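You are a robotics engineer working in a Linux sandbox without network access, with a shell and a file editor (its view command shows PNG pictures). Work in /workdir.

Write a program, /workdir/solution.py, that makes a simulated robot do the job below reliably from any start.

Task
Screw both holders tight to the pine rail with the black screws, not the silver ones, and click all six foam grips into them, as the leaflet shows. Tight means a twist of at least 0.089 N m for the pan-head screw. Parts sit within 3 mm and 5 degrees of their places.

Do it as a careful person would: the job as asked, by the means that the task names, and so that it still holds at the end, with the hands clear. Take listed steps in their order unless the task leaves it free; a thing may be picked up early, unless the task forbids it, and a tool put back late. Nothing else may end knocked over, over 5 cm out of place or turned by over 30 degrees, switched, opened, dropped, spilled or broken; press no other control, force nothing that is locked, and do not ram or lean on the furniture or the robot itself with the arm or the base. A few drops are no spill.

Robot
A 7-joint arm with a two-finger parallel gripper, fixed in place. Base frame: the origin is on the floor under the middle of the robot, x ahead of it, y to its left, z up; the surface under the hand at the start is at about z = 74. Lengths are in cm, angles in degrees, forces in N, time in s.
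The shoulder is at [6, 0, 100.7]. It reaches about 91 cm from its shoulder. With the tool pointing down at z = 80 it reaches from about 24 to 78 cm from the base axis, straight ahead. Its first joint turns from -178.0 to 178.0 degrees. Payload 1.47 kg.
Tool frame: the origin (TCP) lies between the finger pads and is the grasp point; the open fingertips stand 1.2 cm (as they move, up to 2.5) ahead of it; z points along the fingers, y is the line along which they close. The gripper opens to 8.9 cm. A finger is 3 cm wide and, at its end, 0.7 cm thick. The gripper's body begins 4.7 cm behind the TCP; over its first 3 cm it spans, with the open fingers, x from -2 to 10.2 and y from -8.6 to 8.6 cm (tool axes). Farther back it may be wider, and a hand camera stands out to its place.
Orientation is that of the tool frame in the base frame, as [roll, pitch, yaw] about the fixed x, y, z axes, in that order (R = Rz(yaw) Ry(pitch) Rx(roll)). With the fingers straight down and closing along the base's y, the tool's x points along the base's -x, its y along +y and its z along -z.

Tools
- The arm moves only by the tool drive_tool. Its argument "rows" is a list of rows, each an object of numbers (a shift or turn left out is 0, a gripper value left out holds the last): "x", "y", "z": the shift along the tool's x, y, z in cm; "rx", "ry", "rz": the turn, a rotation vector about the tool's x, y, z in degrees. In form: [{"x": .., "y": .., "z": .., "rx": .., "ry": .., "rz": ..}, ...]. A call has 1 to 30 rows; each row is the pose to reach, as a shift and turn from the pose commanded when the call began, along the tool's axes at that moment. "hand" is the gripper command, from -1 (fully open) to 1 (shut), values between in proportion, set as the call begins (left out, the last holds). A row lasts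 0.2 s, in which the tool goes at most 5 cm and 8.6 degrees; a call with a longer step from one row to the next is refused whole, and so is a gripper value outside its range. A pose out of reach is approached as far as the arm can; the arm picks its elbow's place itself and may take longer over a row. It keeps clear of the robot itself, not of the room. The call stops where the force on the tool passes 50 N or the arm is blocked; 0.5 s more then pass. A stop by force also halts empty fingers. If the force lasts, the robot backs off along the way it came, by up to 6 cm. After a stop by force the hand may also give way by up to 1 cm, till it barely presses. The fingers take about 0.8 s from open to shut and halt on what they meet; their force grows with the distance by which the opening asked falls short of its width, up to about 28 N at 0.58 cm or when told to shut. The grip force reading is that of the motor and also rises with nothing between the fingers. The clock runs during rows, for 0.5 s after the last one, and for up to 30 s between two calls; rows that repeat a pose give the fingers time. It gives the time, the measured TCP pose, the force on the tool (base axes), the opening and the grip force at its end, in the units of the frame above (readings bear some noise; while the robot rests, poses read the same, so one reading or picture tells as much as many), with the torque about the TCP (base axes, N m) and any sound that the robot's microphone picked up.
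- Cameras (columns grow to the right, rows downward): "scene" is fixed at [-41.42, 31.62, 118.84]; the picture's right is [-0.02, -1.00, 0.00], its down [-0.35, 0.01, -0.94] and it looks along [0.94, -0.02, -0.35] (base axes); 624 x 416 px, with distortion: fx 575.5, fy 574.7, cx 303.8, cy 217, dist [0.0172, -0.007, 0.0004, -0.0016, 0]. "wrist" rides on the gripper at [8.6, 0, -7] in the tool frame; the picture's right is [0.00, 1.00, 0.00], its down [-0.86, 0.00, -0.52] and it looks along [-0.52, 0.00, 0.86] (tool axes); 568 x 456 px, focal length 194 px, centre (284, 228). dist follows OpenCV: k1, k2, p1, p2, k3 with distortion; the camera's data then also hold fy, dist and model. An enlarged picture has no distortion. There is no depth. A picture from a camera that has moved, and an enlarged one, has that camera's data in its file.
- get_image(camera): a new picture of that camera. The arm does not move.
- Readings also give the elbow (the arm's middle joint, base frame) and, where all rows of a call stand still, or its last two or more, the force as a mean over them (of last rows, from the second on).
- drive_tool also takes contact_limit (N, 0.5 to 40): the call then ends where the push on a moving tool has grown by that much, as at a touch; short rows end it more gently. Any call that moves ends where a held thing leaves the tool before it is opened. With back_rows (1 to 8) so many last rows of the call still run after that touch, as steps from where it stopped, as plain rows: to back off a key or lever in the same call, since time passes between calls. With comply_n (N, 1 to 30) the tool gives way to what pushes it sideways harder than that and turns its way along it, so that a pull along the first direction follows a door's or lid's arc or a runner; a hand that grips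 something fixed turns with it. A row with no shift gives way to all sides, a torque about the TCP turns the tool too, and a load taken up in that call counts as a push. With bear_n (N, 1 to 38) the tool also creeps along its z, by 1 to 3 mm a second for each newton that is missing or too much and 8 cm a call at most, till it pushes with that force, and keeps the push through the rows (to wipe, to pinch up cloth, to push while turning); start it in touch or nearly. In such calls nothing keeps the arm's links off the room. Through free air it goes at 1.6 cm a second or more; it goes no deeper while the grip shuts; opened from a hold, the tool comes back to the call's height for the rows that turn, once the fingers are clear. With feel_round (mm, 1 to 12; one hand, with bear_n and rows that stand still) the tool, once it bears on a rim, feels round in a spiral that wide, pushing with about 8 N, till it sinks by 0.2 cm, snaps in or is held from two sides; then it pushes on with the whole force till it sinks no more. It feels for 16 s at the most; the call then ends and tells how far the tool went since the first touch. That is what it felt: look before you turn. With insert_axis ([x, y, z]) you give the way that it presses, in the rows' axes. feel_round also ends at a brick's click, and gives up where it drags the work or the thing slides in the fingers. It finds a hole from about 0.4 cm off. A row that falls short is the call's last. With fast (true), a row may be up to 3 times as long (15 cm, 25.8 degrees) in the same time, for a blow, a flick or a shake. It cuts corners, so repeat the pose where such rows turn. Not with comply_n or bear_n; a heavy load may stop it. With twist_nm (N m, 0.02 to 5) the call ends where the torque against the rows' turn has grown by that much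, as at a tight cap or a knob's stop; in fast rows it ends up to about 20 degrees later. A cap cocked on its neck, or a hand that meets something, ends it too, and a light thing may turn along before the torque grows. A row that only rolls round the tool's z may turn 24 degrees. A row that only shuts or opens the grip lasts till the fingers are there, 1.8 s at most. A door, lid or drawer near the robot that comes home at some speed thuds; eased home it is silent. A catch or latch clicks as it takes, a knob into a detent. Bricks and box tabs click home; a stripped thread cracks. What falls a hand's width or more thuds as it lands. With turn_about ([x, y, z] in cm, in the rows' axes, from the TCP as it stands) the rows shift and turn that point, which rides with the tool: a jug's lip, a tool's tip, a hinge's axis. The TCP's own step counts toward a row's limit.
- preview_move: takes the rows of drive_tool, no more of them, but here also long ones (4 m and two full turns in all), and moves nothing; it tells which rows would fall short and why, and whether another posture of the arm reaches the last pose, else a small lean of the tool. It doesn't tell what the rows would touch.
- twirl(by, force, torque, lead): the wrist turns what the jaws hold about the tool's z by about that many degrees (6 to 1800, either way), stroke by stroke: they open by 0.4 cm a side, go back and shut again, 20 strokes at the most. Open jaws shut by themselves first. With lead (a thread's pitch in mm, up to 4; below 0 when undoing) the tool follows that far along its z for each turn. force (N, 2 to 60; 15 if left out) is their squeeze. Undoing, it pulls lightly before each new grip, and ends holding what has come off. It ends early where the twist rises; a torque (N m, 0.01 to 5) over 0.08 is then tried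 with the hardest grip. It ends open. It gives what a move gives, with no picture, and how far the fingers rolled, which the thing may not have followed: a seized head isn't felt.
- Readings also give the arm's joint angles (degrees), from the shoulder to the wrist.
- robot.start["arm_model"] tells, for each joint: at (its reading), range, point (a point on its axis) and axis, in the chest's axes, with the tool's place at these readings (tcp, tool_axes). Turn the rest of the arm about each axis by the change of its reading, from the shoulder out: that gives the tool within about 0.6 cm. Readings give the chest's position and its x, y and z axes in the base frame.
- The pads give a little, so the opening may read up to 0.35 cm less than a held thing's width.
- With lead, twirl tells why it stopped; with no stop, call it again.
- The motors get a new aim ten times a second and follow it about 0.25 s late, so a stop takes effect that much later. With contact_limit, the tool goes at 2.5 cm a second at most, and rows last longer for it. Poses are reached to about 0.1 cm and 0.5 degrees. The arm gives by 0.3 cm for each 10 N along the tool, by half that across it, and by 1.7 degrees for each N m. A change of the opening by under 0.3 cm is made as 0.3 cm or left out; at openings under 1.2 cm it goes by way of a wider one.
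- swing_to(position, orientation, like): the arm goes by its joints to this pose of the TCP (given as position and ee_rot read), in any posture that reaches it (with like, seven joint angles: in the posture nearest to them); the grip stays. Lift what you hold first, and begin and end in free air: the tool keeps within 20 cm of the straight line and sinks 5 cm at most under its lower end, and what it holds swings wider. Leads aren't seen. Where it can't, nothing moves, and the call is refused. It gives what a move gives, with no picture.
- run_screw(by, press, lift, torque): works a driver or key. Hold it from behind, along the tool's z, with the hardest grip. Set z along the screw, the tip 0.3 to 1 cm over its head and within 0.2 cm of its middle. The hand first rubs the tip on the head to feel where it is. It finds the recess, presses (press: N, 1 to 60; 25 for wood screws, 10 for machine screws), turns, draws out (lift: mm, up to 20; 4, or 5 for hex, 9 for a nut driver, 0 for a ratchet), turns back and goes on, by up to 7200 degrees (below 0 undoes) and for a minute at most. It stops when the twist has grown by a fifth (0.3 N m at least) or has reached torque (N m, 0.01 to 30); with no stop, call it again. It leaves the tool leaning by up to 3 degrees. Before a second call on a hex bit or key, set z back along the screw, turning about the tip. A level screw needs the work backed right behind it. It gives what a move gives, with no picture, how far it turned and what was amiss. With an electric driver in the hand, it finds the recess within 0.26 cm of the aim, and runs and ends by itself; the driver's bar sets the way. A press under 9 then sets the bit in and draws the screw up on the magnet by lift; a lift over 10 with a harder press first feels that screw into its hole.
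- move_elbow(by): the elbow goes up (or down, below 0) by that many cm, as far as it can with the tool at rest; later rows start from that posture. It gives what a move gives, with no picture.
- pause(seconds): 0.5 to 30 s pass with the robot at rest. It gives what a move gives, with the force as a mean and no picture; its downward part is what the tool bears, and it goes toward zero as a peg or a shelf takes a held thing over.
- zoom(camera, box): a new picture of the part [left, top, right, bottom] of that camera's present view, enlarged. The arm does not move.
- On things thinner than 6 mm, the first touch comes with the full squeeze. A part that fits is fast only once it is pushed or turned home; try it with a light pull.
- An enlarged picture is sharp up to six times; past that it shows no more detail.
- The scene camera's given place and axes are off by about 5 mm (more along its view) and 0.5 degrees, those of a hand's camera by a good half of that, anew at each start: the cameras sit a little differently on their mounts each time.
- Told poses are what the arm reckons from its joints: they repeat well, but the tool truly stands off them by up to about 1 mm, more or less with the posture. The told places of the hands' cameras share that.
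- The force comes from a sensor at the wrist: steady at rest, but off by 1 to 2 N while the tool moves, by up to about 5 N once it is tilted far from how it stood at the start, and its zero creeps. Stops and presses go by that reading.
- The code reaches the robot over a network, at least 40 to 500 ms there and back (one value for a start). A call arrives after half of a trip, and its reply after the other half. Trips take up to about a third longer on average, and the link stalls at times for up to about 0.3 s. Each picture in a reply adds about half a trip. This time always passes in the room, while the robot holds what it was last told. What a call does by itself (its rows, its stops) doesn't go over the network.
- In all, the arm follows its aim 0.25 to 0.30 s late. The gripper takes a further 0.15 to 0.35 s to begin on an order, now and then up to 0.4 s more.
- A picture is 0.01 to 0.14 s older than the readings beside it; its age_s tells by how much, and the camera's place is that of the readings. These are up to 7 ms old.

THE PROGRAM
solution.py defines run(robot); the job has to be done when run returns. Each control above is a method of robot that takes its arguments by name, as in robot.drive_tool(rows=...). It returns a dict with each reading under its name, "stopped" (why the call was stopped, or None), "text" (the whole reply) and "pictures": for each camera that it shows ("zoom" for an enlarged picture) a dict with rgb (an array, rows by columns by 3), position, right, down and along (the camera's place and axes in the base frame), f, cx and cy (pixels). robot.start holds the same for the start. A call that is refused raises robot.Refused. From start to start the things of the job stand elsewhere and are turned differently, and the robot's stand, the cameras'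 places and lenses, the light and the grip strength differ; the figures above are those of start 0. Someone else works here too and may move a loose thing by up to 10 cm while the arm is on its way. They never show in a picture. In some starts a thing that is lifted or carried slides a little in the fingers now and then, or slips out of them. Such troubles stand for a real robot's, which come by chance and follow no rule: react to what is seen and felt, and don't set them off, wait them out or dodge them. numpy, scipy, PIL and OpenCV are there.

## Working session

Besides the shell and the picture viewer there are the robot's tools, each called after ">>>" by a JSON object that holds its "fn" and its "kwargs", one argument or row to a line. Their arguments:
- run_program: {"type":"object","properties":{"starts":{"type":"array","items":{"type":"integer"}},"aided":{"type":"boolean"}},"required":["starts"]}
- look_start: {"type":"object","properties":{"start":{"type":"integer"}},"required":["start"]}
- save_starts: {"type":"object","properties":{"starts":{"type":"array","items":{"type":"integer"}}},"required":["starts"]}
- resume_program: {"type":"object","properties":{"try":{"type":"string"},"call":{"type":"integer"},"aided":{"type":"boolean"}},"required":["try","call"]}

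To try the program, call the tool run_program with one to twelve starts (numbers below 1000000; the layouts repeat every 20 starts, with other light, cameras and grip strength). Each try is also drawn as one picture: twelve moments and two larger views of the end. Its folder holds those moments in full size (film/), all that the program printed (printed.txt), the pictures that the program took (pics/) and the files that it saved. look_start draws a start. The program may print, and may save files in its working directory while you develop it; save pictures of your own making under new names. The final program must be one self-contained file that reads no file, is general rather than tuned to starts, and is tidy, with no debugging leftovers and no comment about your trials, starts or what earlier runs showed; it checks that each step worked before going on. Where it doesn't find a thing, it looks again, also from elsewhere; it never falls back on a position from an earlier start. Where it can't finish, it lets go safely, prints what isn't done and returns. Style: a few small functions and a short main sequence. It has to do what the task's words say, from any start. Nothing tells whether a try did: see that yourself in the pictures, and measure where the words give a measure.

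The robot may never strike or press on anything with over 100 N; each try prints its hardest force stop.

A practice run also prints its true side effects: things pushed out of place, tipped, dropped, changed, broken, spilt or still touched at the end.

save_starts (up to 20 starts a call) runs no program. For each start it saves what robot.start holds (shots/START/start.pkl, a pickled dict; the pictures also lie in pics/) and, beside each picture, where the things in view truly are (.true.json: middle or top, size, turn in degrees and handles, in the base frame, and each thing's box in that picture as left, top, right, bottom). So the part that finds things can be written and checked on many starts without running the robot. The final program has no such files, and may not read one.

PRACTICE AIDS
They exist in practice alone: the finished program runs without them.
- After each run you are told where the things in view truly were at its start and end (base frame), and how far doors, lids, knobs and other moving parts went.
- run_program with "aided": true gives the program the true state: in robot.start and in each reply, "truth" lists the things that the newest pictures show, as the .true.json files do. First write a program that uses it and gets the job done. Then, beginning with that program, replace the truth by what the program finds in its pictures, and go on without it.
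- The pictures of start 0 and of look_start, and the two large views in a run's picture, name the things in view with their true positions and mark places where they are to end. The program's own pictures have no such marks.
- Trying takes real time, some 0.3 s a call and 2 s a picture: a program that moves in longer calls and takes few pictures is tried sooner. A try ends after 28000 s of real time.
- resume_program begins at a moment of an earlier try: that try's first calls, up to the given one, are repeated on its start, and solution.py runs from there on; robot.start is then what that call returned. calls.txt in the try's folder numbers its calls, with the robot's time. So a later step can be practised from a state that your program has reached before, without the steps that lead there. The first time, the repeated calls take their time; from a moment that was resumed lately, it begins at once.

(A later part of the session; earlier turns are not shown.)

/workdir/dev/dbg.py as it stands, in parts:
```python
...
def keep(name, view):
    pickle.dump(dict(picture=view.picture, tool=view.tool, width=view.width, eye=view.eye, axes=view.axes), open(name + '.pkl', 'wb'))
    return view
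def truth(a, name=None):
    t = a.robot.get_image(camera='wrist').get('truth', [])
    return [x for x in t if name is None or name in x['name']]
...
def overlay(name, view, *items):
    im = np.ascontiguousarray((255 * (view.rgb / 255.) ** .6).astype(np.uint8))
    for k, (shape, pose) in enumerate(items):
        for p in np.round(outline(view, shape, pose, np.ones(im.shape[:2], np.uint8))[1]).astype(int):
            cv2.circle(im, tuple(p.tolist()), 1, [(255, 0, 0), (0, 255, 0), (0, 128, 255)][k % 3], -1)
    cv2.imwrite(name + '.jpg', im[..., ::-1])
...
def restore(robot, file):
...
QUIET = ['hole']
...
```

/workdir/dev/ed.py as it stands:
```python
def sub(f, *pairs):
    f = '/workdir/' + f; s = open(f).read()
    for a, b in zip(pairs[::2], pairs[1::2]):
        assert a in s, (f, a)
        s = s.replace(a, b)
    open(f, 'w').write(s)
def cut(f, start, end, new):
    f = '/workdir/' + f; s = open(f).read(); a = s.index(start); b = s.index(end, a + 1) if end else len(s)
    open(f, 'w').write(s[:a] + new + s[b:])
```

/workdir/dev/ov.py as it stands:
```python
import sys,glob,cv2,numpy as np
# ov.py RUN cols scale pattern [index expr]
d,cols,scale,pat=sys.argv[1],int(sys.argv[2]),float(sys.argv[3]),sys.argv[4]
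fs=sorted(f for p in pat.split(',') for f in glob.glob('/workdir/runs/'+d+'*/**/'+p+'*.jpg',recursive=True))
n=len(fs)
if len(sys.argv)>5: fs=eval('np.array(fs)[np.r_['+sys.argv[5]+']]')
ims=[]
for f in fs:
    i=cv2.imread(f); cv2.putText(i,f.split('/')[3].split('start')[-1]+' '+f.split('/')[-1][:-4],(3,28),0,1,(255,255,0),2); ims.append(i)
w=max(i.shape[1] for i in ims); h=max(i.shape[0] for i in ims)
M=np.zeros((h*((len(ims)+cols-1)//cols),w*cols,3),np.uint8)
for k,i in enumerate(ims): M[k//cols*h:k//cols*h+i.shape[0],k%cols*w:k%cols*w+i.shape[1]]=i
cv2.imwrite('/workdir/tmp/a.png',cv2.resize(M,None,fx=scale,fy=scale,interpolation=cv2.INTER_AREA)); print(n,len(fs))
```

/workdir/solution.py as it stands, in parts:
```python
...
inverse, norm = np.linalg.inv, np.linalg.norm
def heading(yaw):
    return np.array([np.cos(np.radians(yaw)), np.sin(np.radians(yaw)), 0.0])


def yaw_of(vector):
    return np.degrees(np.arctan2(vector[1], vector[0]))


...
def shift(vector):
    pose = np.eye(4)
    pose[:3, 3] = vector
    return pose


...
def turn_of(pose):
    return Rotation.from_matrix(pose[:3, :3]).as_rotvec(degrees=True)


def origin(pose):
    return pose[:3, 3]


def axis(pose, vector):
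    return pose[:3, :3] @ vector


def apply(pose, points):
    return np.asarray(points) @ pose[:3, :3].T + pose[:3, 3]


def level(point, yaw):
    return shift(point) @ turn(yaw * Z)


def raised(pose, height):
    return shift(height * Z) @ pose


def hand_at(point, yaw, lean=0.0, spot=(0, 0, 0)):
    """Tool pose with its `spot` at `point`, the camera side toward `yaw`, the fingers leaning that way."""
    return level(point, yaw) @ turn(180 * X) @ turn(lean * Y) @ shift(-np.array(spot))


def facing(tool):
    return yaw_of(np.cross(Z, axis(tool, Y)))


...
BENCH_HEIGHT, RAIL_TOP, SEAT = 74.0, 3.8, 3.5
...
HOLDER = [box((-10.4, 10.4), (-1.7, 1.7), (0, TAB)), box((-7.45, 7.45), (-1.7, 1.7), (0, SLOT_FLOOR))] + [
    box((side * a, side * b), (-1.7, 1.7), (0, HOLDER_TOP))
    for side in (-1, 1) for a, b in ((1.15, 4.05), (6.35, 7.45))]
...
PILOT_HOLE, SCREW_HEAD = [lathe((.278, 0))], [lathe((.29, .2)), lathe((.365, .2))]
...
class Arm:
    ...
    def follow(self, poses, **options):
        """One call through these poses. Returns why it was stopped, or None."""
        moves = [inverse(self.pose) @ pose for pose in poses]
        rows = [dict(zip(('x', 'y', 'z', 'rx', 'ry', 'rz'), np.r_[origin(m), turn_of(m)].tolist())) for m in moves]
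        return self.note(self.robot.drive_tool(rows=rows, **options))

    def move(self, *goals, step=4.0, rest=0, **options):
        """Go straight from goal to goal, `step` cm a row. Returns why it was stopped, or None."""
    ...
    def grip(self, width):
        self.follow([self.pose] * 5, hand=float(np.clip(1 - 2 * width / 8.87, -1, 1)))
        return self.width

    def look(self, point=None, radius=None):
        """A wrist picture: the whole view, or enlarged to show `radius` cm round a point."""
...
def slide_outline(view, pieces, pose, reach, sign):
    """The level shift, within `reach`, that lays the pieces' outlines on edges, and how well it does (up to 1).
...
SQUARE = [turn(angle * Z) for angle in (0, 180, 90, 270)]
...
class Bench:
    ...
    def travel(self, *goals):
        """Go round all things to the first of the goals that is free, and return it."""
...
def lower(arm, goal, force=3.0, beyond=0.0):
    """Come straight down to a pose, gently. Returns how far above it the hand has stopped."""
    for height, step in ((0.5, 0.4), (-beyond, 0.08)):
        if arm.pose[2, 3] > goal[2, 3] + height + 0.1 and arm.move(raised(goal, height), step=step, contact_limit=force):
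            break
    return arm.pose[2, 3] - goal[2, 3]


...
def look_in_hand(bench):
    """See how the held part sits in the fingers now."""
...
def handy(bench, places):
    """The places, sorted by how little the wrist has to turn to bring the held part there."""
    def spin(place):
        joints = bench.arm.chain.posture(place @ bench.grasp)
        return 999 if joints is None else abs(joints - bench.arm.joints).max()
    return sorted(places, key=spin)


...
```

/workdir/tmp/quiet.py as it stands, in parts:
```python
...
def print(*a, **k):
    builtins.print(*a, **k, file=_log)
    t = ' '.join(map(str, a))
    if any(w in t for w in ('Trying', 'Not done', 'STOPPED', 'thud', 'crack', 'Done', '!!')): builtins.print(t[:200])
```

>>> {"fn": "resume_program", "kwargs": {
  "try": "031_start0",
  "call": 913,
  "aided": true
}}

```text
start 0: the program ran to its end; ended at 1453 s after 28 calls; force stops 0; side effects: hr grip2 is still touched; picture: runs/037_start0/film.png
truly, at the start (base frame, cm): three-slot holder middle [35.6, 22.0, 77.0], turned -33.0 degrees; three-slot holder middle [53.5, 1.1, 77.0], turned -88.0 degrees; foam grip middle [34.1, 44.5, 75.3], turned 52.0 degrees; foam grip middle [30.5, 54.1, 75.3], turned -176.0 degrees; foam grip middle [20.9, 54.9, 75.3], turned 51.0 degrees; foam grip middle [57.0, 49.4, 75.3], turned -62.0 degrees; foam grip middle [48.2, 50.4, 75.3], turned 104.0 degrees; foam grip middle [37.4, 50.3, 75.3], turned 106.0 degrees; pan-head screw middle [72.2, -6.0, 74.3], turned 178.0 degrees; boxed screw middle [23.3, 34.3, 74.7], turned -147.0 degrees; rack top rail middle [59.6, 21.0, 75.9], turned -45.0 degrees; boxed screw middle [21.4, 32.4, 74.7], turned 85.0 degrees; screw carton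 middle [20.7, 34.4, 74.8], turned -41.0 degrees; boxed screw middle [20.2, 36.6, 74.7], turned -88.0 degrees; boxed screw middle [18.5, 34.9, 74.7], turned -102.0 degrees
truly, at the end (base frame, cm): three-slot holder middle [51.4, 29.0, 80.5], turned -45.0 degrees; three-slot holder middle [67.7, 12.9, 80.5], turned -45.0 degrees; foam grip middle [55.1, 25.4, 81.2], turned -44.0 degrees; foam grip middle [67.6, 12.8, 81.4], turned 131.0 degrees; foam grip middle [20.9, 54.9, 75.3], turned 51.0 degrees; foam grip middle [51.4, 29.0, 81.2], turned -44.0 degrees; foam grip middle [47.7, 32.7, 81.2], turned 135.0 degrees; foam grip middle [64.0, 16.5, 81.2], turned -45.0 degrees; pan-head screw middle [74.3, 6.3, 77.4], turned -96.0 degrees; pan-head screw middle [61.1, 19.4, 77.4], turned -38.0 degrees; pan-head screw middle [58.0, 22.5, 77.4], turned -95.0 degrees; pan-head screw middle [44.8, 35.7, 77.4], turned 149.0 degrees; rack top rail middle [59.6, 21.0, 75.9], turned -45.0 degrees; leaflet middle [81.9, 37.1, 87.3], turned -36.0 degrees; way bar (green end pushed in: it drives in; red: o middle [88.8, -6.5, 84.8], slid to 0.5 (shut -0.5, open 0.5); screw block middle [72.7, -13.3, 75.1], turned -45.0 degrees
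truly, parts that move: way bar (green end pushed in: it drives in; red: o slides from -5 (shut) to 5 (open) mm: 5 at the start, 5 to 5 on the way, 5 at the end
down [11.4   0.07 11.95] 89.7 F [-1.69 -0.25  4.11] T [-0.02  0.03  0.03]  [(81.4, 131.0, 0)]
15 [11.44  0.08 11.95] 74.8 F [-0.07  0.6   4.82] T [-0.06  0.37  0.01]  [(81.4, 131.0, 0)]
-30 [11.37  0.11 11.94] 104.9 F [-1.28  0.29  6.29] T [-0.03  0.05 -0.04]  [(81.4, 131.0, 0)]
15 [11.53  0.06 11.92] 89.9 F [ 0.97 -0.68  5.67] T [-0.12  0.06  0.04]  [(81.4, 131.0, 0)]
[0.4 0.  0. ] [11.54  0.22 11.93] 89.8 F [-3.9  -3.37  7.75] T [-0.09  0.12 -0.01]  [(81.4, 131.0, 0)]
[-0.8 -0.  -0. ] [11.39 -0.14 11.92] 90.0 F [3.09 2.42 5.01] T [-0.04  0.01  0.  ]  [(81.4, 131.0, 0)]
[0.4 0.  0. ] [11.4 -0.1 11.9] 89.9 F [-4.21 -1.73  7.21] T [-0.09  0.12 -0.01]  [(81.4, 131.0, 0)]
[0.  0.3 0. ] [11.46 -0.03 11.92] 90.0 F [-5.41  0.86  7.77] T [-0.08  0.15 -0.04]  [(81.4, 131.0, 0)]
[-0.  -0.6 -0. ] [11.44 -0.03 11.92] 89.9 F [ 2.46 -2.02  5.08] T [-0.13  0.01  0.05]  [(81.4, 131.0, 0)]
[0.  0.3 0. ] [11.46 -0.02 11.91] 89.9 F [-1.63 -1.37  6.56] T [-0.13  0.18  0.01]  [(81.4, 131.0, 0)]
```

```bash
cd /workdir && python dev/ov.py 037 2 1.2 a.,b. ; python - <<'E'
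import cv2,numpy as np
a=[cv2.imread(f'/workdir/runs/037_start0/{k}.jpg') for k in 'ab']
cv2.imwrite('/workdir/tmp/a.png',np.clip(np.hstack(a)*1.6,0,255))
E
```

```text
Traceback (most recent call last):
  File "/workdir/dev/ov.py", line 10, in <module>
    w=max(i.shape[1] for i in ims); h=max(i.shape[0] for i in ims)
ValueError: max() iterable argument is empty
[ WARN:0@0.021] global loadsave.cpp:1063 imwrite_ Unsupported depth image for selected encoder is fallbacked to CV_8U.
```

View /workdir/tmp/a.png

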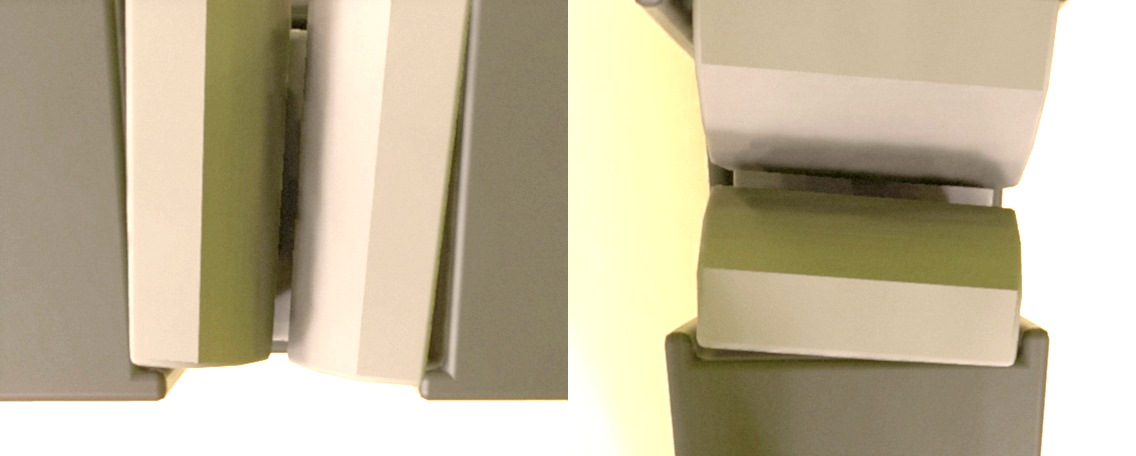

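```bash
cd /workdir && cat > tmp/t.py <<'E'
def run(robot):
    f = '/workdir/runs/031_start0/pose0890.pkl'
    b = restore(robot, f); arm = b.arm
    def show(tag): print(tag, apply(inverse(b.rail), origin(arm.pose)), round(facing(arm.pose) - yaw_of(axis(b.rail, X)), 1), 'F', arm.force, 'T', arm.torque, arm.heard, [(t['centre'][2], t['yaw'], t['tilt']) for t in truth(arm, 'foam') if norm(t['centre'] - P) < 3])
    P = apply(b.rail, (11.5, -.1, 9.3))
    top = arm.pose
    arm.move(raised(arm.pose, 2), step=1)
    def at(v, z): return b.rail @ hand_at((11.5, v, z), 90, 0, 2.5 * Z)
    for side in (1, -1):
        arm.move(at(side * 4, 11), at(side * 4, 7.3), step=1.5, rest=1)
        print(arm.move(at(side * 2.4, 7.3), step=.1, contact_limit=5)); show(side)
        arm.move(at(side * 4, 7.3), at(side * 4, 11), step=1.5)
    arm.move(at(0, 11), rest=1)
    print(lower(arm, at(0, 9.4), 4)); show('top')
    arm.follow([arm.pose] * 5, bear_n=15); show('press')
    print(arm.rep['text'][-400:])
E
cat src/*.py dev/dbg.py tmp/t.py > solution.py
```

```text
(no output)
```

>>> {"fn": "resume_program", "kwargs": {
  "try": "031_start0",
  "call": 913,
  "aided": true
}}

```text
start 0: the program ran to its end; ended at 1446 s after 17 calls; force stops 0; side effects: hr grip2 is still touched; picture: runs/038_start0/film.png
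truly, at the start (base frame, cm): three-slot holder middle [35.6, 22.0, 77.0], turned -33.0 degrees; three-slot holder middle [53.5, 1.1, 77.0], turned -88.0 degrees; foam grip middle [34.1, 44.5, 75.3], turned 52.0 degrees; foam grip middle [30.5, 54.1, 75.3], turned -176.0 degrees; foam grip middle [20.9, 54.9, 75.3], turned 51.0 degrees; foam grip middle [57.0, 49.4, 75.3], turned -62.0 degrees; foam grip middle [48.2, 50.4, 75.3], turned 104.0 degrees; foam grip middle [37.4, 50.3, 75.3], turned 106.0 degrees; pan-head screw middle [72.2, -6.0, 74.3], turned 178.0 degrees; boxed screw middle [23.3, 34.3, 74.7], turned -147.0 degrees; rack top rail middle [59.6, 21.0, 75.9], turned -45.0 degrees; boxed screw middle [21.4, 32.4, 74.7], turned 85.0 degrees; screw carton middle [20.7, 34.4, 74.8], turned -41.0 degrees; boxed screw middle [20.2, 36.6, 74.7], turned -88.0 degrees; boxed screw middle [18.5, 34.9, 74.7], turned -102.0 degrees
truly, at the end (base frame, cm): three-slot holder middle [51.5, 29.1, 80.5], turned -45.0 degrees; three-slot holder middle [67.7, 12.9, 80.5], turned -45.0 degrees; foam grip middle [55.2, 25.4, 81.2], turned -44.0 degrees; foam grip middle [67.6, 12.9, 81.4], turned 131.0 degrees; foam grip middle [20.9, 54.9, 75.3], turned 51.0 degrees; foam grip middle [51.5, 29.1, 81.2], turned -44.0 degrees; foam grip middle [47.8, 32.7, 81.2], turned 135.0 degrees; foam grip middle [64.0, 16.6, 81.2], turned -45.0 degrees; pan-head screw middle [74.4, 6.4, 77.4], turned -96.0 degrees; pan-head screw middle [61.2, 19.5, 77.4], turned -37.0 degrees; pan-head screw middle [58.0, 22.6, 77.4], turned -95.0 degrees; pan-head screw middle [44.8, 35.7, 77.4], turned 149.0 degrees; rack top rail middle [59.6, 21.0, 75.9], turned -45.0 degrees; leaflet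 middle [81.9, 37.1, 87.3], turned -36.0 degrees; way bar (green end pushed in: it drives in; red: o middle [88.8, -6.5, 84.8], slid to 0.5 (shut -0.5, open 0.5); screw block middle [72.7, -13.3, 75.1], turned -45.0 degrees
truly, parts that move: way bar (green end pushed in: it drives in; red: o slides from -5 (shut) to 5 (open) mm: 5 at the start, 5 to 5 on the way, 5 at the end; electric cross screwdriver shaft turns from 0 (shut) to 360 (open) degrees: -8986.9 at the start, -8986.9 to -8986.9 on the way, -8986.9 at the end
stopped in row 16: the force on the tool changed by as much as was asked; the commanded pose now lies on the row's line, as far along as the tool got
1 [11.45  2.75  9.81] 90.2 F [ 1.   0.7 -0.8] T [ 0.04  0.03 -0.02]  [(81.4, 131.0, 0)]
stopped in row 14: the force on the tool changed by as much as was asked; the commanded pose now lies on the row's line, as far along as the tool got
-1 [11.57 -2.96  9.82] 90.0 F [-0.7 -0.3  0.2] T [-0.03  0.    0.  ]  [(81.4, 131.0, 0)]
0.060904564866334
top [11.61 -0.03 11.96] 90.0 F [0.5 0.3 1.2] T [ 0.    0.02 -0.01]  [(81.4, 131.0, 0)]
press [11.75  0.16 11.92] 90.0 F [-4.59 -0.83 12.17] T [-0.12  0.21 -0.17]  [(81.4, 131.0, 0)]
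9.7, -0.2, 45.0]
force: [-3.0, -0.2, 15.7]
mean force: [-4.59, -0.83, 12.17]
wrist_torque: [-0.12, 0.21, -0.17]
gripper_width: 0.0
finger_force: 21.5
joint angles: [11.3, 37.5, 0.6, 82.1, -0.5, 60.1, -32.9]
elbow: [27.6, 4.41, 120.8]
joints allow a turn about the tool's z of: [230.0, -160.0]
chest position: [-0.04, -0.0, 100.7]
chest axes: [[1.0, 0.0, 0.0003], [0.0, 1.0, 0.0], [-0.0003, 0.0, 1.0]]
```

```bash
cd /workdir && cat > tmp/t.py <<'E'
def run(robot):
    f = '/workdir/runs/031_start0/pose0890.pkl'
    b = restore(robot, f); arm = b.arm
    def show(tag): print(tag, apply(inverse(b.rail), origin(arm.pose)), arm.width, arm.squeeze, 'F', arm.force, arm.heard, [(t['centre'][2], t['yaw'], t['tilt']) for t in truth(arm, 'foam') if norm(t['centre'] - P) < 3])
    P = apply(b.rail, (11.5, -.1, 9.3))
    top = arm.pose
    arm.move(raised(arm.pose, 4), step=1)
    arm.grip(4.2)
    def at(v, z): return b.rail @ hand_at((11.5, v, z), 90, 0, 2.5 * Z)
    pinch = b.rail @ hand_at((11.5, -.1, 8.5), 180, -45, (1.5, 0, 2.5))
    b.travel(raised(pinch, 3))
    print(lower(arm, pinch, 3)); show('down')
    arm.grip(2.05); show('pinched')
    overlay('a', arm.look(P, 4))
    arm.move(raised(arm.pose, 2), step=.3); show('lifted')
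    overlay('b', arm.look(P, 4))
    arm.grip(4.2); show('dropped')
    arm.move(raised(arm.pose, 2), step=1); arm.grip(0)
    b.travel(at(-.1, 12))
    print(lower(arm, at(-.1, 9.4), 4)); show('top')
    arm.follow([arm.pose] * 5, bear_n=15); show('press')
E
cat src/*.py dev/dbg.py tmp/t.py > solution.py
```

```text
(no output)
```

>>> {"fn": "resume_program", "kwargs": {
  "try": "031_start0",
  "call": 913,
  "aided": true
}}

```text
start 0: the program ran to its end; ended at 1454 s after 24 calls; force stops 0; side effects: hr grip2 is still touched; picture: runs/039_start0/film.png
truly, at the start (base frame, cm): three-slot holder middle [35.6, 22.0, 77.0], turned -33.0 degrees; three-slot holder middle [53.5, 1.1, 77.0], turned -88.0 degrees; foam grip middle [34.1, 44.5, 75.3], turned 52.0 degrees; foam grip middle [30.5, 54.1, 75.3], turned -176.0 degrees; foam grip middle [20.9, 54.9, 75.3], turned 51.0 degrees; foam grip middle [57.0, 49.4, 75.3], turned -62.0 degrees; foam grip middle [48.2, 50.4, 75.3], turned 104.0 degrees; foam grip middle [37.4, 50.3, 75.3], turned 106.0 degrees; pan-head screw middle [72.2, -6.0, 74.3], turned 178.0 degrees; boxed screw middle [23.3, 34.3, 74.7], turned -147.0 degrees; rack top rail middle [59.6, 21.0, 75.9], turned -45.0 degrees; boxed screw middle [21.4, 32.4, 74.7], turned 85.0 degrees; screw carton middle [20.7, 34.4, 74.8], turned -41.0 degrees; boxed screw middle [20.2, 36.6, 74.7], turned -88.0 degrees; boxed screw middle [18.5, 34.9, 74.7], turned -102.0 degrees
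truly, at the end (base frame, cm): three-slot holder middle [51.7, 28.8, 81.0], turned -45.0 degrees; three-slot holder middle [67.9, 12.7, 81.8], turned -45.0 degrees; foam grip middle [55.4, 25.2, 81.8], turned -44.0 degrees; foam grip middle [67.8, 12.7, 82.7], turned 131.0 degrees; foam grip middle [20.9, 54.9, 75.3], turned 51.0 degrees; foam grip middle [51.7, 28.8, 81.6], turned -44.0 degrees; foam grip middle [48.0, 32.5, 81.4], turned 135.0 degrees; foam grip middle [64.2, 16.4, 82.3], turned -45.0 degrees; pan-head screw middle [74.7, 6.0, 79.1], turned -96.0 degrees; pan-head screw middle [61.5, 19.1, 78.4], turned -38.0 degrees; pan-head screw middle [58.4, 22.2, 78.2], turned -95.0 degrees; pan-head screw middle [45.2, 35.3, 77.5], turned 149.0 degrees; rack top rail middle [60.0, 20.6, 76.8], turned -45.0 degrees; leaflet middle [81.9, 37.1, 87.3], turned -36.0 degrees; electric cross screwdriver middle [89.0, -6.1, 89.9], turned -16.0 degrees; way bar (green end pushed in: it drives in; red: o middle [88.8, -6.5, 84.8], slid to 0.5 (shut -0.5, open 0.5)
truly, parts that move: way bar (green end pushed in: it drives in; red: o slides from -5 (shut) to 5 (open) mm: 5 at the start, 5 to 5 on the way, 5 at the end; electric cross screwdriver shaft turns from 0 (shut) to 360 (open) degrees: -8986.9 at the start, -8986.9 to -8986.9 on the way, -8986.9 at the end
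-0.007522559879845403
down [10.73 -0.08 11.32] 4.23 0.2 F [-0.1  0.3  0.3]  [(81.4, 131.0, 0)]
pinched [10.74 -0.13 11.32] 2.93 27.4 F [-0.32  0.02  0.31]  [(81.4, 131.0, 0)]
lifted [10.84 -0.05 13.15] 2.87 26.5 F [ 0.7  1.5 -6.8]  [(83.3, 131.0, 3)]
dropped [10.71 -0.06 13.29] 4.15 0.0 F [ 0.08  0.41 -0.93]  [(82.7, 131.0, 2)]
1.4209045648663334
top [11.51 -0.12 13.32] 0.0 20.4 F [-0.4  0.2  0.9]  [(82.7, 131.0, 2)]
press [11.51 -0.08 13.29] 0.0 20.2 F [-7.43 -1.25 12.67]  [(82.7, 131.0, 2)]
```

```bash
cd /workdir && sed -n 889,903p runs/031_start0/calls.txt | tr '\n' ';'; cat > tmp/t.py <<'E'
def run(robot):
    f = '/workdir/runs/031_start0/pose0890.pkl'
    b = restore(robot, f); arm = b.arm
    def show(tag): print(tag, apply(inverse(b.rail), origin(arm.pose)), arm.width, arm.squeeze, 'F', arm.force, arm.heard, [(apply(inverse(b.rail), t['centre']), t['size'], t['yaw'], t['tilt']) for t in truth(arm, 'foam') if norm(t['centre'] - P) < 3])
    P = apply(b.rail, (11.5, -.1, 9.3))
    show('start')
    for k, w in enumerate((2.4, 2.72, 3.05, 3.8)):
        overlay(f'a{k}', arm.look(P + Z, 3))
        arm.grip(w); show(w)
    def at(v, z): return b.rail @ hand_at((11.5, v, z), 90, 0, 2.5 * Z)
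    arm.move(raised(arm.pose, 4.5), step=1); arm.grip(0)
    b.travel(at(-.1, 13))
    print(lower(arm, at(-.1, 9.4), 4)); show('top')
    arm.follow([arm.pose] * 5, bear_n=15); show('press')
E
cat src/*.py dev/dbg.py tmp/t.py > solution.py
```

```text
889 1377.0 s drive_tool;890 1377.0 s zoom;891 1377.9 s drive_tool;892 1380.0 s drive_tool;893 1382.0 s drive_tool;894 1384.7 s drive_tool;895 1385.9 s drive_tool;896 1387.4 s drive_tool;897 1394.0 s drive_tool;898 1395.1 s drive_tool;899 1396.3 s drive_tool;900 1397.7 s drive_tool;901 1400.1 s drive_tool;902 1402.1 s drive_tool;903 1403.8 s drive_tool;
```

>>> {"fn": "resume_program", "kwargs": {
  "try": "031_start0",
  "call": 901,
  "aided": true
}}

```text
start 0: the program ran to its end; ended at 1427 s after 26 calls; force stops 0; side effects: hr grip2 is still touched; picture: runs/040_start0/film.png
truly, at the start (base frame, cm): three-slot holder middle [35.6, 22.0, 77.0], turned -33.0 degrees; three-slot holder middle [53.5, 1.1, 77.0], turned -88.0 degrees; foam grip middle [34.1, 44.5, 75.3], turned 52.0 degrees; foam grip middle [30.5, 54.1, 75.3], turned -176.0 degrees; foam grip middle [20.9, 54.9, 75.3], turned 51.0 degrees; foam grip middle [57.0, 49.4, 75.3], turned -62.0 degrees; foam grip middle [48.2, 50.4, 75.3], turned 104.0 degrees; foam grip middle [37.4, 50.3, 75.3], turned 106.0 degrees; pan-head screw middle [72.2, -6.0, 74.3], turned 178.0 degrees; boxed screw middle [23.3, 34.3, 74.7], turned -147.0 degrees; rack top rail middle [59.6, 21.0, 75.9], turned -45.0 degrees; boxed screw middle [21.4, 32.4, 74.7], turned 85.0 degrees; screw carton middle [20.7, 34.4, 74.8], turned -41.0 degrees; boxed screw middle [20.2, 36.6, 74.7], turned -88.0 degrees; boxed screw middle [18.5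, 34.9, 74.7], turned -102.0 degrees
truly, at the end (base frame, cm): three-slot holder middle [51.4, 29.1, 80.5], turned -45.0 degrees; three-slot holder middle [67.6, 12.8, 80.5], turned -45.0 degrees; foam grip middle [55.1, 25.4, 81.2], turned -44.0 degrees; foam grip middle [67.6, 12.9, 81.1], turned 135.0 degrees; foam grip middle [20.9, 54.9, 75.3], turned 51.0 degrees; foam grip middle [51.4, 29.1, 81.2], turned -44.0 degrees; foam grip middle [47.7, 32.7, 81.2], turned 135.0 degrees; foam grip middle [63.9, 16.5, 81.2], turned -45.0 degrees; pan-head screw middle [74.2, 6.2, 77.4], turned -96.0 degrees; pan-head screw middle [61.1, 19.4, 77.4], turned -38.0 degrees; pan-head screw middle [58.0, 22.5, 77.4], turned -95.0 degrees; pan-head screw middle [44.8, 35.7, 77.4], turned 149.0 degrees; rack top rail middle [59.5, 21.0, 75.9], turned -45.0 degrees; leaflet middle [81.9, 37.1, 87.3], turned -36.0 degrees; screw block middle [72.7, -13.3, 75.1], turned -45.0 degrees; way bar (green end pushed in: it drives in; red: o middle [88.8, -6.5, 84.8], slid to 0.5 (shut -0.5, open 0.5)
truly, parts that move: way bar (green end pushed in: it drives in; red: o slides from -5 (shut) to 5 (open) mm: 5 at the start, 5 to 5 on the way, 5 at the end; electric cross screwdriver shaft turns from 0 (shut) to 360 (open) degrees: 0 at the start, -8986.9 to 0 on the way, -8986.9 at the end
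start [10.18  0.03 12.54] 2.29 8.6 F [-0.04  0.5  -0.15]  [(array([11.52, -0.03,  9.98]), [2.6, 2.8, 4.2], 135.0, 1)]
2.4 [10.18  0.05 12.55] 2.44 0.0 F [-0.06  0.5   0.01]  [(array([11.45, -0.1 ,  7.08]), [2.6, 2.8, 4.2], 135.0, 0)]
2.72 [10.19  0.04 12.54] 2.75 0.0 F [ 0.13  0.4  -0.05]  [(array([11.45, -0.1 ,  7.08]), [2.6, 2.8, 4.2], 135.0, 0)]
3.05 [10.19  0.04 12.54] 3.04 0.0 F [ 0.11  0.41 -0.08]  [(array([11.45, -0.1 ,  7.08]), [2.6, 2.8, 4.2], 135.0, 0)]
3.8 [10.19  0.04 12.54] 3.83 0.0 F [ 0.12  0.43 -0.07]  [(array([11.45, -0.1 ,  7.08]), [2.6, 2.8, 4.2], 135.0, 0)]
-0.019095435133664296
top [11.49 -0.13 11.88] 0.0 23.1 F [0.1 0.4 0. ]  [(array([11.45, -0.1 ,  7.08]), [2.6, 2.8, 4.2], 135.0, 0)]
    23 heard: snap
press [11.5  -0.1  11.68] 0.0 22.2 F [-6.93 -1.09 12.54] heard: snap [(array([11.45, -0.1 ,  7.08]), [2.6, 2.8, 4.2], 135.0, 0)]
```

```bash
cd /workdir && python dev/ov.py 040 4 0.6 a
```

```text
4 4
```

View /workdir/tmp/a.png

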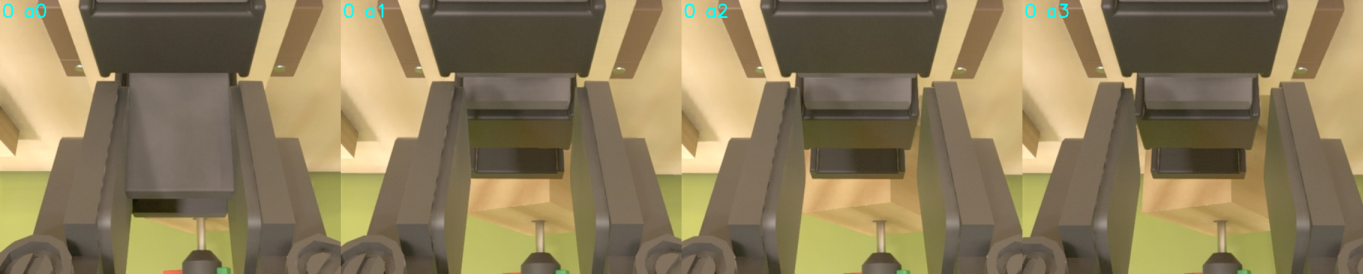

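```bash
cd /workdir && cat > tmp/t.py <<'E'
def run(robot):
    f = '/workdir/runs/031_start0/pose0890.pkl'
    b = restore(robot, f); arm = b.arm
    def st():
        T = truth(arm)
        r = [t for t in T if t['name'].startswith('three') and norm(t['centre'] - P) < 5][0]
        t = [t for t in T if t['name'].startswith('foam') and norm(t['centre'] - P) < 3.5][0]
        return apply(inverse(b.rail), r['centre']), t['centre'][2], t['yaw']
    P = apply(b.rail, (11.5, -.1, 9.3))
    arm.grip(2.4); arm.grip(3.8)
    arm.move(raised(arm.pose, 4.5), step=1)
    def pinch(u, v): return b.rail @ hand_at((u, v, 8.45), 180, -45, (1.5, 0, 2.5))
    b.travel(raised(pinch(11.5, -.1), 2.8))
    rng = np.random.default_rng(1)
    for squash, dv, n in ((.35, 0, 10), (.35, .12, 14), (.75, 0, 10), (.75, .15, 14)):
        out = []
        for k in range(n):
            c, z, yaw = st()
            out.append(f'{z - 81:.1f}/{yaw - 135:.0f}')
            if abs(yaw - 135) > 2.5 or z > 81.25: print(squash, dv, *out, 'WEDGED'); return
            arm.move(raised(pinch(*c[:2]), 1), pinch(*c[:2]), step=.6, rest=1)
            arm.grip(2.8 - squash); w, F = arm.width, arm.squeeze
            arm.move(raised(pinch(c[0] + rng.uniform(-.05, .05), c[1] + dv * (-1) ** k), 2.8), step=.7, rest=1)
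            if arm.squeeze < 1: out.append('lost')
            arm.grip(3.8)
        print(squash, dv, w, F, *out)
E
cat src/*.py dev/dbg.py tmp/t.py > solution.py
```

```text
(no output)
```

>>> {"fn": "resume_program", "kwargs": {
  "try": "031_start0",
  "call": 901,
  "aided": true
}}

```text
start 0: the program ran to its end; ended at 1409 s after 8 calls; force stops 0; side effects: none; picture: runs/041_start0/film.png
truly, at the start (base frame, cm): three-slot holder middle [35.6, 22.0, 77.0], turned -33.0 degrees; three-slot holder middle [53.5, 1.1, 77.0], turned -88.0 degrees; foam grip middle [34.1, 44.5, 75.3], turned 52.0 degrees; foam grip middle [30.5, 54.1, 75.3], turned -176.0 degrees; foam grip middle [20.9, 54.9, 75.3], turned 51.0 degrees; foam grip middle [57.0, 49.4, 75.3], turned -62.0 degrees; foam grip middle [48.2, 50.4, 75.3], turned 104.0 degrees; foam grip middle [37.4, 50.3, 75.3], turned 106.0 degrees; pan-head screw middle [72.2, -6.0, 74.3], turned 178.0 degrees; boxed screw middle [23.3, 34.3, 74.7], turned -147.0 degrees; rack top rail middle [59.6, 21.0, 75.9], turned -45.0 degrees; boxed screw middle [21.4, 32.4, 74.7], turned 85.0 degrees; screw carton middle [20.7, 34.4, 74.8], turned -41.0 degrees; boxed screw middle [20.2, 36.6, 74.7], turned -88.0 degrees; boxed screw middle [18.5, 34.9, 74.7], turned -102.0 degrees
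truly, at the end (base frame, cm): three-slot holder middle [51.4, 29.1, 80.5], turned -45.0 degrees; three-slot holder middle [67.6, 12.8, 80.5], turned -45.0 degrees; foam grip middle [55.1, 25.4, 81.2], turned -44.0 degrees; foam grip middle [67.6, 12.8, 81.3], turned 134.0 degrees; foam grip middle [20.9, 54.9, 75.3], turned 51.0 degrees; foam grip middle [51.4, 29.1, 81.2], turned -44.0 degrees; foam grip middle [47.7, 32.7, 81.2], turned 135.0 degrees; foam grip middle [63.9, 16.5, 81.2], turned -45.0 degrees; pan-head screw middle [44.8, 35.7, 77.4], turned 149.0 degrees; rack top rail middle [59.5, 21.0, 75.9], turned -45.0 degrees; leaflet middle [81.9, 37.1, 87.3], turned -36.0 degrees; electric cross screwdriver middle [89.0, -6.1, 89.9], turned -16.0 degrees; way bar (green end pushed in: it drives in; red: o middle [88.8, -6.5, 84.8], slid to 0.5 (shut -0.5, open 0.5); screw block middle [72.7, -13.3, 75.1], turned -45.0 degrees; electric cross screwdriver shaft middle [88.8, -6.0, 79.5], turned to -8986.9 degrees (shut 0.0, open 360.0); tool block middle [88.8, -6.1, 77.5], turned -16.0 degrees
truly, parts that move: way bar (green end pushed in: it drives in; red: o slides from -5 (shut) to 5 (open) mm: 5 at the start, 5 to 5 on the way, 5 at the end; electric cross screwdriver shaft turns from 0 (shut) to 360 (open) degrees: -8986.9 at the start, -8986.9 to -8986.9 on the way, -8986.9 at the end
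0.35 0 0.3/-1 WEDGED
```

```bash
cd /workdir && python - <<'E'
import sys; sys.path.insert(0,'dev')
from ed import *
sub('tmp/t.py', " or z > 81.25:", " or z > 81.55:", "            arm.grip(3.8)\n        print", "            if arm.force[2] < -2: print(squash, dv, *out, 'STUCK', arm.force); return\n            arm.grip(3.8)\n        print")
E
cat src/*.py dev/dbg.py tmp/t.py > solution.py
```

```text
(no output)
```

>>> {"fn": "resume_program", "kwargs": {
  "try": "031_start0",
  "call": 901,
  "aided": true
}}

```text
start 0: the program ran to its end; ended at 1790 s after 247 calls; force stops 0; side effects: none; picture: runs/042_start0/film.png
truly, at the start (base frame, cm): three-slot holder middle [35.6, 22.0, 77.0], turned -33.0 degrees; three-slot holder middle [53.5, 1.1, 77.0], turned -88.0 degrees; foam grip middle [34.1, 44.5, 75.3], turned 52.0 degrees; foam grip middle [30.5, 54.1, 75.3], turned -176.0 degrees; foam grip middle [20.9, 54.9, 75.3], turned 51.0 degrees; foam grip middle [57.0, 49.4, 75.3], turned -62.0 degrees; foam grip middle [48.2, 50.4, 75.3], turned 104.0 degrees; foam grip middle [37.4, 50.3, 75.3], turned 106.0 degrees; pan-head screw middle [72.2, -6.0, 74.3], turned 178.0 degrees; boxed screw middle [23.3, 34.3, 74.7], turned -147.0 degrees; rack top rail middle [59.6, 21.0, 75.9], turned -45.0 degrees; boxed screw middle [21.4, 32.4, 74.7], turned 85.0 degrees; screw carton middle [20.7, 34.4, 74.8], turned -41.0 degrees; boxed screw middle [20.2, 36.6, 74.7], turned -88.0 degrees; boxed screw middle [18.5, 34.9, 74.7], turned -102.0 degrees
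truly, at the end (base frame, cm): three-slot holder middle [51.4, 29.1, 80.5], turned -45.0 degrees; three-slot holder middle [67.6, 12.9, 80.5], turned -45.0 degrees; foam grip middle [55.1, 25.4, 81.2], turned -44.0 degrees; foam grip middle [67.6, 12.9, 81.3], turned 135.0 degrees; foam grip middle [20.9, 54.9, 75.3], turned 51.0 degrees; foam grip middle [51.4, 29.1, 81.2], turned -44.0 degrees; foam grip middle [47.7, 32.7, 81.2], turned 135.0 degrees; foam grip middle [63.9, 16.5, 81.2], turned -45.0 degrees; rack top rail middle [59.5, 21.0, 75.9], turned -45.0 degrees; leaflet middle [81.9, 37.1, 87.3], turned -36.0 degrees; electric cross screwdriver middle [89.0, -6.1, 89.9], turned -16.0 degrees; way bar (green end pushed in: it drives in; red: o middle [88.8, -6.5, 84.8], slid to 0.5 (shut -0.5, open 0.5); screw block middle [72.7, -13.3, 75.1], turned -45.0 degrees; electric cross screwdriver shaft middle [88.8, -6.0, 79.5], turned to -8986.9 degrees (shut 0.0, open 360.0); tool block middle [88.8, -6.1, 77.5], turned -16.0 degrees
truly, parts that move: way bar (green end pushed in: it drives in; red: o slides from -5 (shut) to 5 (open) mm: 5 at the start, 5 to 5 on the way, 5 at the end; electric cross screwdriver shaft turns from 0 (shut) to 360 (open) degrees: -8986.9 at the start, -8986.9 to -8986.9 on the way, -8986.9 at the end
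0.35 0 2.81 13.6 0.3/-1 0.3/0 0.3/0 0.3/1 0.3/0 0.3/1 0.3/1 0.3/0 0.3/0 0.3/0
0.35 0.12 2.81 12.7 0.3/0 0.3/0 0.3/0 0.3/0 0.3/0 0.3/0 0.3/0 0.3/1 0.3/0 0.3/0 0.3/0 0.3/0 0.3/0 0.3/1
0.75 0 2.81 27.4 0.3/-1 0.3/0 0.3/1 0.3/0 0.3/0 0.3/1 0.3/0 0.3/0 0.3/0 0.3/0
0.75 0.15 2.81 27.3 0.3/1 0.3/1 0.3/0 0.3/0 0.3/0 0.3/0 0.3/0 0.3/0 0.3/0 0.3/0 0.3/0 0.3/0 0.3/1 0.3/0
```

```bash
cd /workdir && cat > tmp/t.py <<'E'
def run(robot):
    f = '/workdir/runs/031_start8/pose0220.pkl'
    b = restore(robot, f); arm = b.arm
    QUIET.append('fit')
    place = handy(b, [b.rail @ shift((11.5, 0, SEAT)) @ h for h in SQUARE[:2]])[0]
    for k, (du, dv, yaw) in enumerate(((0, 0, 0), (.04, 0, 0), (-.04, 0, 0), (0, .04, 0), (0, -.04, 0), (0, .08, 0), (0, -.08, 0), (.08, 0, 0), (-.08, 0, 0), (0, 0, .3), (.15, .15, 0), (0, -.2, .3), (-.2, 0, -.3), (.1, -.1, .6))):
        arm.move(shift(axis(b.rail, (0, -3.6, 1.2))) @ place @ b.grasp, step=1, rest=2)
        look_in_hand(b)
        offs = []
        for end in (-9.3, 9.3):
            hole = place @ shift(end * X)
            v = arm.look(origin(hole), 2.5)
            offs.append(slide_outline(v, PILOT_HOLE, hole, .5, 1))
            if k == 0: overlay(f'a{end}', keep(f'a{end}', v), (PILOT_HOLE, shift(offs[-1][0]) @ hole), (HOLDER[:1], shift(offs[-1][0] - .1 * Z) @ place))
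        off = max(offs, key=lambda o: o[1])[0]
        aim = shift(off) @ place @ level((du, dv, 0), yaw) @ b.grasp
        arm.move(raised(aim, 1.2), step=1)
        arm.move(raised(aim, .7), step=.5, rest=1)
        a = lower(arm, aim, 2.5, .2)
        s = f"{du, dv, yaw} {[(axis(inverse(place), o)[:2], round(m, 2)) for o, m in offs]} {origin(inverse(shift(off) @ place) @ arm.pose @ inverse(b.grasp))} {turn_of(arm.pose @ inverse(aim))[2]:.1f}"
        if a > .1:
            t = arm.rep['time_s']
            arm.follow([arm.pose] * 3, bear_n=6, feel_round=3)
            s += f" feel {origin(inverse(shift(off) @ place) @ arm.pose @ inverse(b.grasp))} {arm.rep['time_s'] - t:.0f}s {arm.force}"
            s += str([t['centre'][2] for t in truth(arm, 'three')])
        print(s.replace('array', '').replace('np.float64', ''))
        arm.move(raised(arm.pose, 1.2), step=.4)
E
cat src/*.py dev/dbg.py tmp/t.py > solution.py
```

```text
(no output)
```

>>> {"fn": "resume_program", "kwargs": {
  "try": "031_start8",
  "call": 220,
  "aided": true
}}

```text
start 8: the program ran to its end; ended at 500 s after 138 calls; force stops 1, the hardest at 50 N; side effects: hr holder2 is still touched; picture: runs/043_start8/film.png
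truly, at the start (base frame, cm): three-slot holder middle [41.2, 12.7, 77.0], turned 91.0 degrees; three-slot holder middle [43.6, -21.0, 77.0], turned -96.0 degrees; foam grip middle [56.5, 29.7, 75.3], turned 43.0 degrees; foam grip middle [47.0, 39.9, 75.3], turned -109.0 degrees; foam grip middle [55.4, 36.4, 75.3], turned -12.0 degrees; foam grip middle [64.8, 38.7, 75.3], turned -175.0 degrees; foam grip middle [68.2, 29.0, 75.3], turned -33.0 degrees; foam grip middle [66.7, -6.1, 75.3], turned 9.0 degrees; boxed screw middle [38.0, 27.8, 74.7], turned 40.0 degrees; boxed screw middle [37.8, 31.6, 74.7], turned -147.0 degrees; screw carton middle [39.0, 29.7, 74.8], turned -86.0 degrees; boxed screw middle [40.7, 27.8, 74.7], turned 168.0 degrees; boxed screw middle [40.2, 31.7, 74.7], turned -133.0 degrees
truly, at the end (base frame, cm): three-slot holder middle [57.0, 4.1, 80.5], turned 90.0 degrees; three-slot holder middle [56.8, -19.0, 82.0], turned -90.0 degrees; foam grip middle [56.5, 29.7, 75.3], turned 43.0 degrees; foam grip middle [47.0, 39.9, 75.3], turned -109.0 degrees; foam grip middle [55.4, 36.4, 75.3], turned -12.0 degrees; foam grip middle [64.8, 38.7, 75.3], turned -175.0 degrees; foam grip middle [68.2, 29.0, 75.3], turned -33.0 degrees; foam grip middle [66.7, -6.1, 75.3], turned 9.0 degrees; pan-head screw middle [54.9, -34.7, 74.3], turned -111.0 degrees; pan-head screw middle [39.1, -7.1, 74.3], turned 133.0 degrees; rack top rail middle [57.0, -7.3, 75.9], turned -90.0 degrees; tool block middle [57.7, -42.8, 77.5], turned -66.0 degrees; screw block middle [42.0, -40.8, 75.1], turned -90.0 degrees; leaflet middle [84.0, -1.4, 87.3], turned -92.0 degrees
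    9 STOPPED stopped in row 3: it sank and bears again, or is held from two sides; the commanded pose is now the measured one
(0, 0, 0) [(([ 0.5, -0.5]), (0.0)), (([0.04, 0.02]), (0.98))] [-0.01  0.1   0.29] 0.3 feel [-0.05  0.05 -0.02] 11s [ 0.13 -0.45  5.61][80.5, 80.5]
(0.04, 0, 0) [(([ 0.5, -0.5]), (0.0)), (([0.12, 0.1 ]), (0.97))] [0.07 0.1  0.27] -0.1 feel [-0.03 -0.17 -0.15] 17s [ 0.02 -0.72  5.1 ][80.5, 80.5]
(-0.04, 0, 0) [(([ 0.04, -0.36]), (0.17)), (([-0.04, -0.08]), (0.98))] [-0.1  -0.04  0.02] -0.1
    40 STOPPED stopped in row 3: it sank and bears again, or is held from two sides; the commanded pose is now the measured one
(0, 0.04, 0) [(([ 0.5, -0.5]), (0.0)), (([-0.  , -0.08]), (0.97))] [-0.07  0.06  0.22] 0.1 feel [ 0.03  0.22 -0.17] 12s [0.9  0.44 5.64][80.5, 80.5]
    51 STOPPED stopped in row 3: it sank and bears again, or is held from two sides; the commanded pose is now the measured one
(0, -0.04, 0) [(([-0.  , -0.38]), (0.17)), (([0.02, 0.1 ]), (0.97))] [ 0.02 -0.08  0.25] 0.1 feel [ 0.01 -0.15 -0.1 ] 9s [-0.37  0.35  5.53][80.5, 80.6]
    62 STOPPED stopped in row 3: the force on the tool passed its limit at 50 N (the readings are from after the stop); the commanded pose is now the measured one
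(0, 0.08, 0) [(([ 0.5, -0.5]), (0.0)), (([ 0.06, -0.06]), (0.95))] [0.03 0.11 0.16] 0.1 feel [-0.16  0.26 -0.06] 8s [-0.67 -0.2   5.41][80.5, 81.0]
(0, -0.08, 0) [(([ 0.5, -0.5]), (0.0)), (([ 0.04, -0.04]), (0.97))] [ 0.07 -0.03 -0.18] -0.1
(0.08, 0, 0) [(([ 0.5, -0.5]), (0.0)), (([ 0.08, -0.04]), (0.96))] [ 0.08 -0.01 -0.15] 0.1
(-0.08, 0, 0) [(([-0.3 ,  0.28]), (0.17)), (([ 0.04, -0.04]), (0.95))] [-0.1   0.08 -0.1 ] 0.1
(0, 0, 0.3) [(([-0.5 ,  0.32]), (0.17)), (([ 0.08, -0.02]), (0.96))] [ 0.01 -0.03 -0.17] -0.1
(0.15, 0.15, 0) [(([ 0.5, -0.5]), (0.0)), (([ 0.06, -0.04]), (0.96))] [ 0.25  0.15 -0.14] 0.3
(0, -0.2, 0.3) [(([0.44, 0.22]), (0.08)), (([ 0.06, -0.04]), (0.96))] [-0.   -0.15 -0.13] -0.0
(-0.2, 0, -0.3) [(([ 0.5, -0.5]), (0.0)), (([ 0.04, -0.02]), (0.94))] [-0.17 -0.01 -0.13] -0.2
(0.1, -0.1, 0.6) [(([ 0.5, -0.5]), (0.0)), (([ 0.08, -0.04]), (0.97))] [ 0.08 -0.11 -0.06] -0.1
```

```bash
cd /workdir && python dev/ov.py 043 2 1 a
```

```text
2 2
```

View /workdir/tmp/a.png

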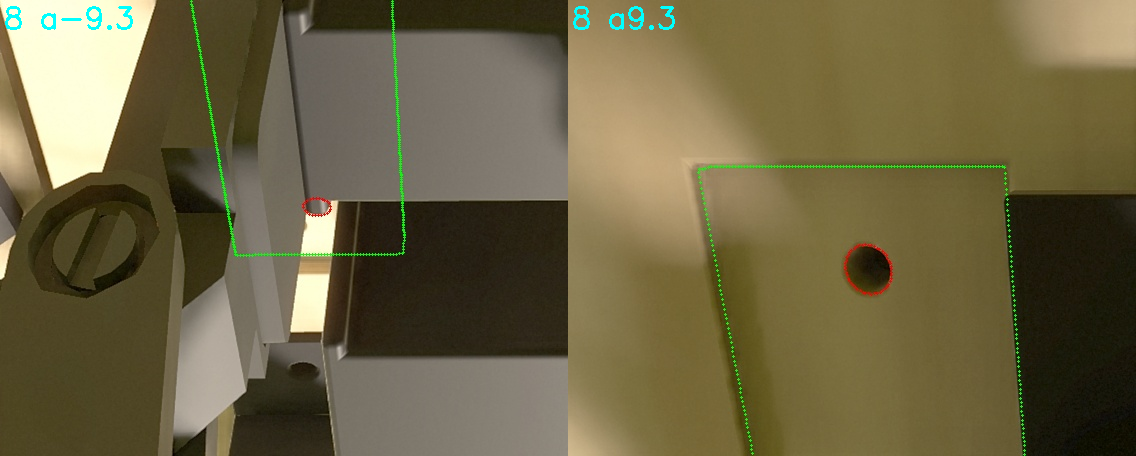

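```bash
cd /workdir && cat > tmp/t.py <<'E'
def run(robot):
    f = '/workdir/runs/031_start8/pose0220.pkl'
    b = restore(robot, f); arm = b.arm
    place = handy(b, [b.rail @ shift((11.5, 0, SEAT)) @ h for h in SQUARE[:2]])[0]
    aim = raised(place @ b.grasp, 1)
    rng = np.random.default_rng(0)
    def err(h): return np.r_[100 * (origin(arm.pose) - origin(aim) - h * Z), 10 * turn_of(arm.pose @ inverse(aim))[2]].round().astype(int)
    for hs, kw in (((1.2, .9, .6, .4, .3), {}), ((1.2, .9, .6, .4, .3), dict(rest=3)), ((1.2, .9, .6, .4, .3), dict(step=.08)), ((.5, .5, .5, .5, .3), {})):
        print(hs, kw)
        for k in range(4):
            arm.move(shift(3 * heading(rng.uniform(0, 360)) + 1.5 * Z) @ aim)
            out = []
            for h in hs:
                arm.move(raised(aim, h), **kw); out.append(err(h))
            print(*out)
E
cat src/*.py dev/dbg.py tmp/t.py > solution.py
```

```text
(no output)
```

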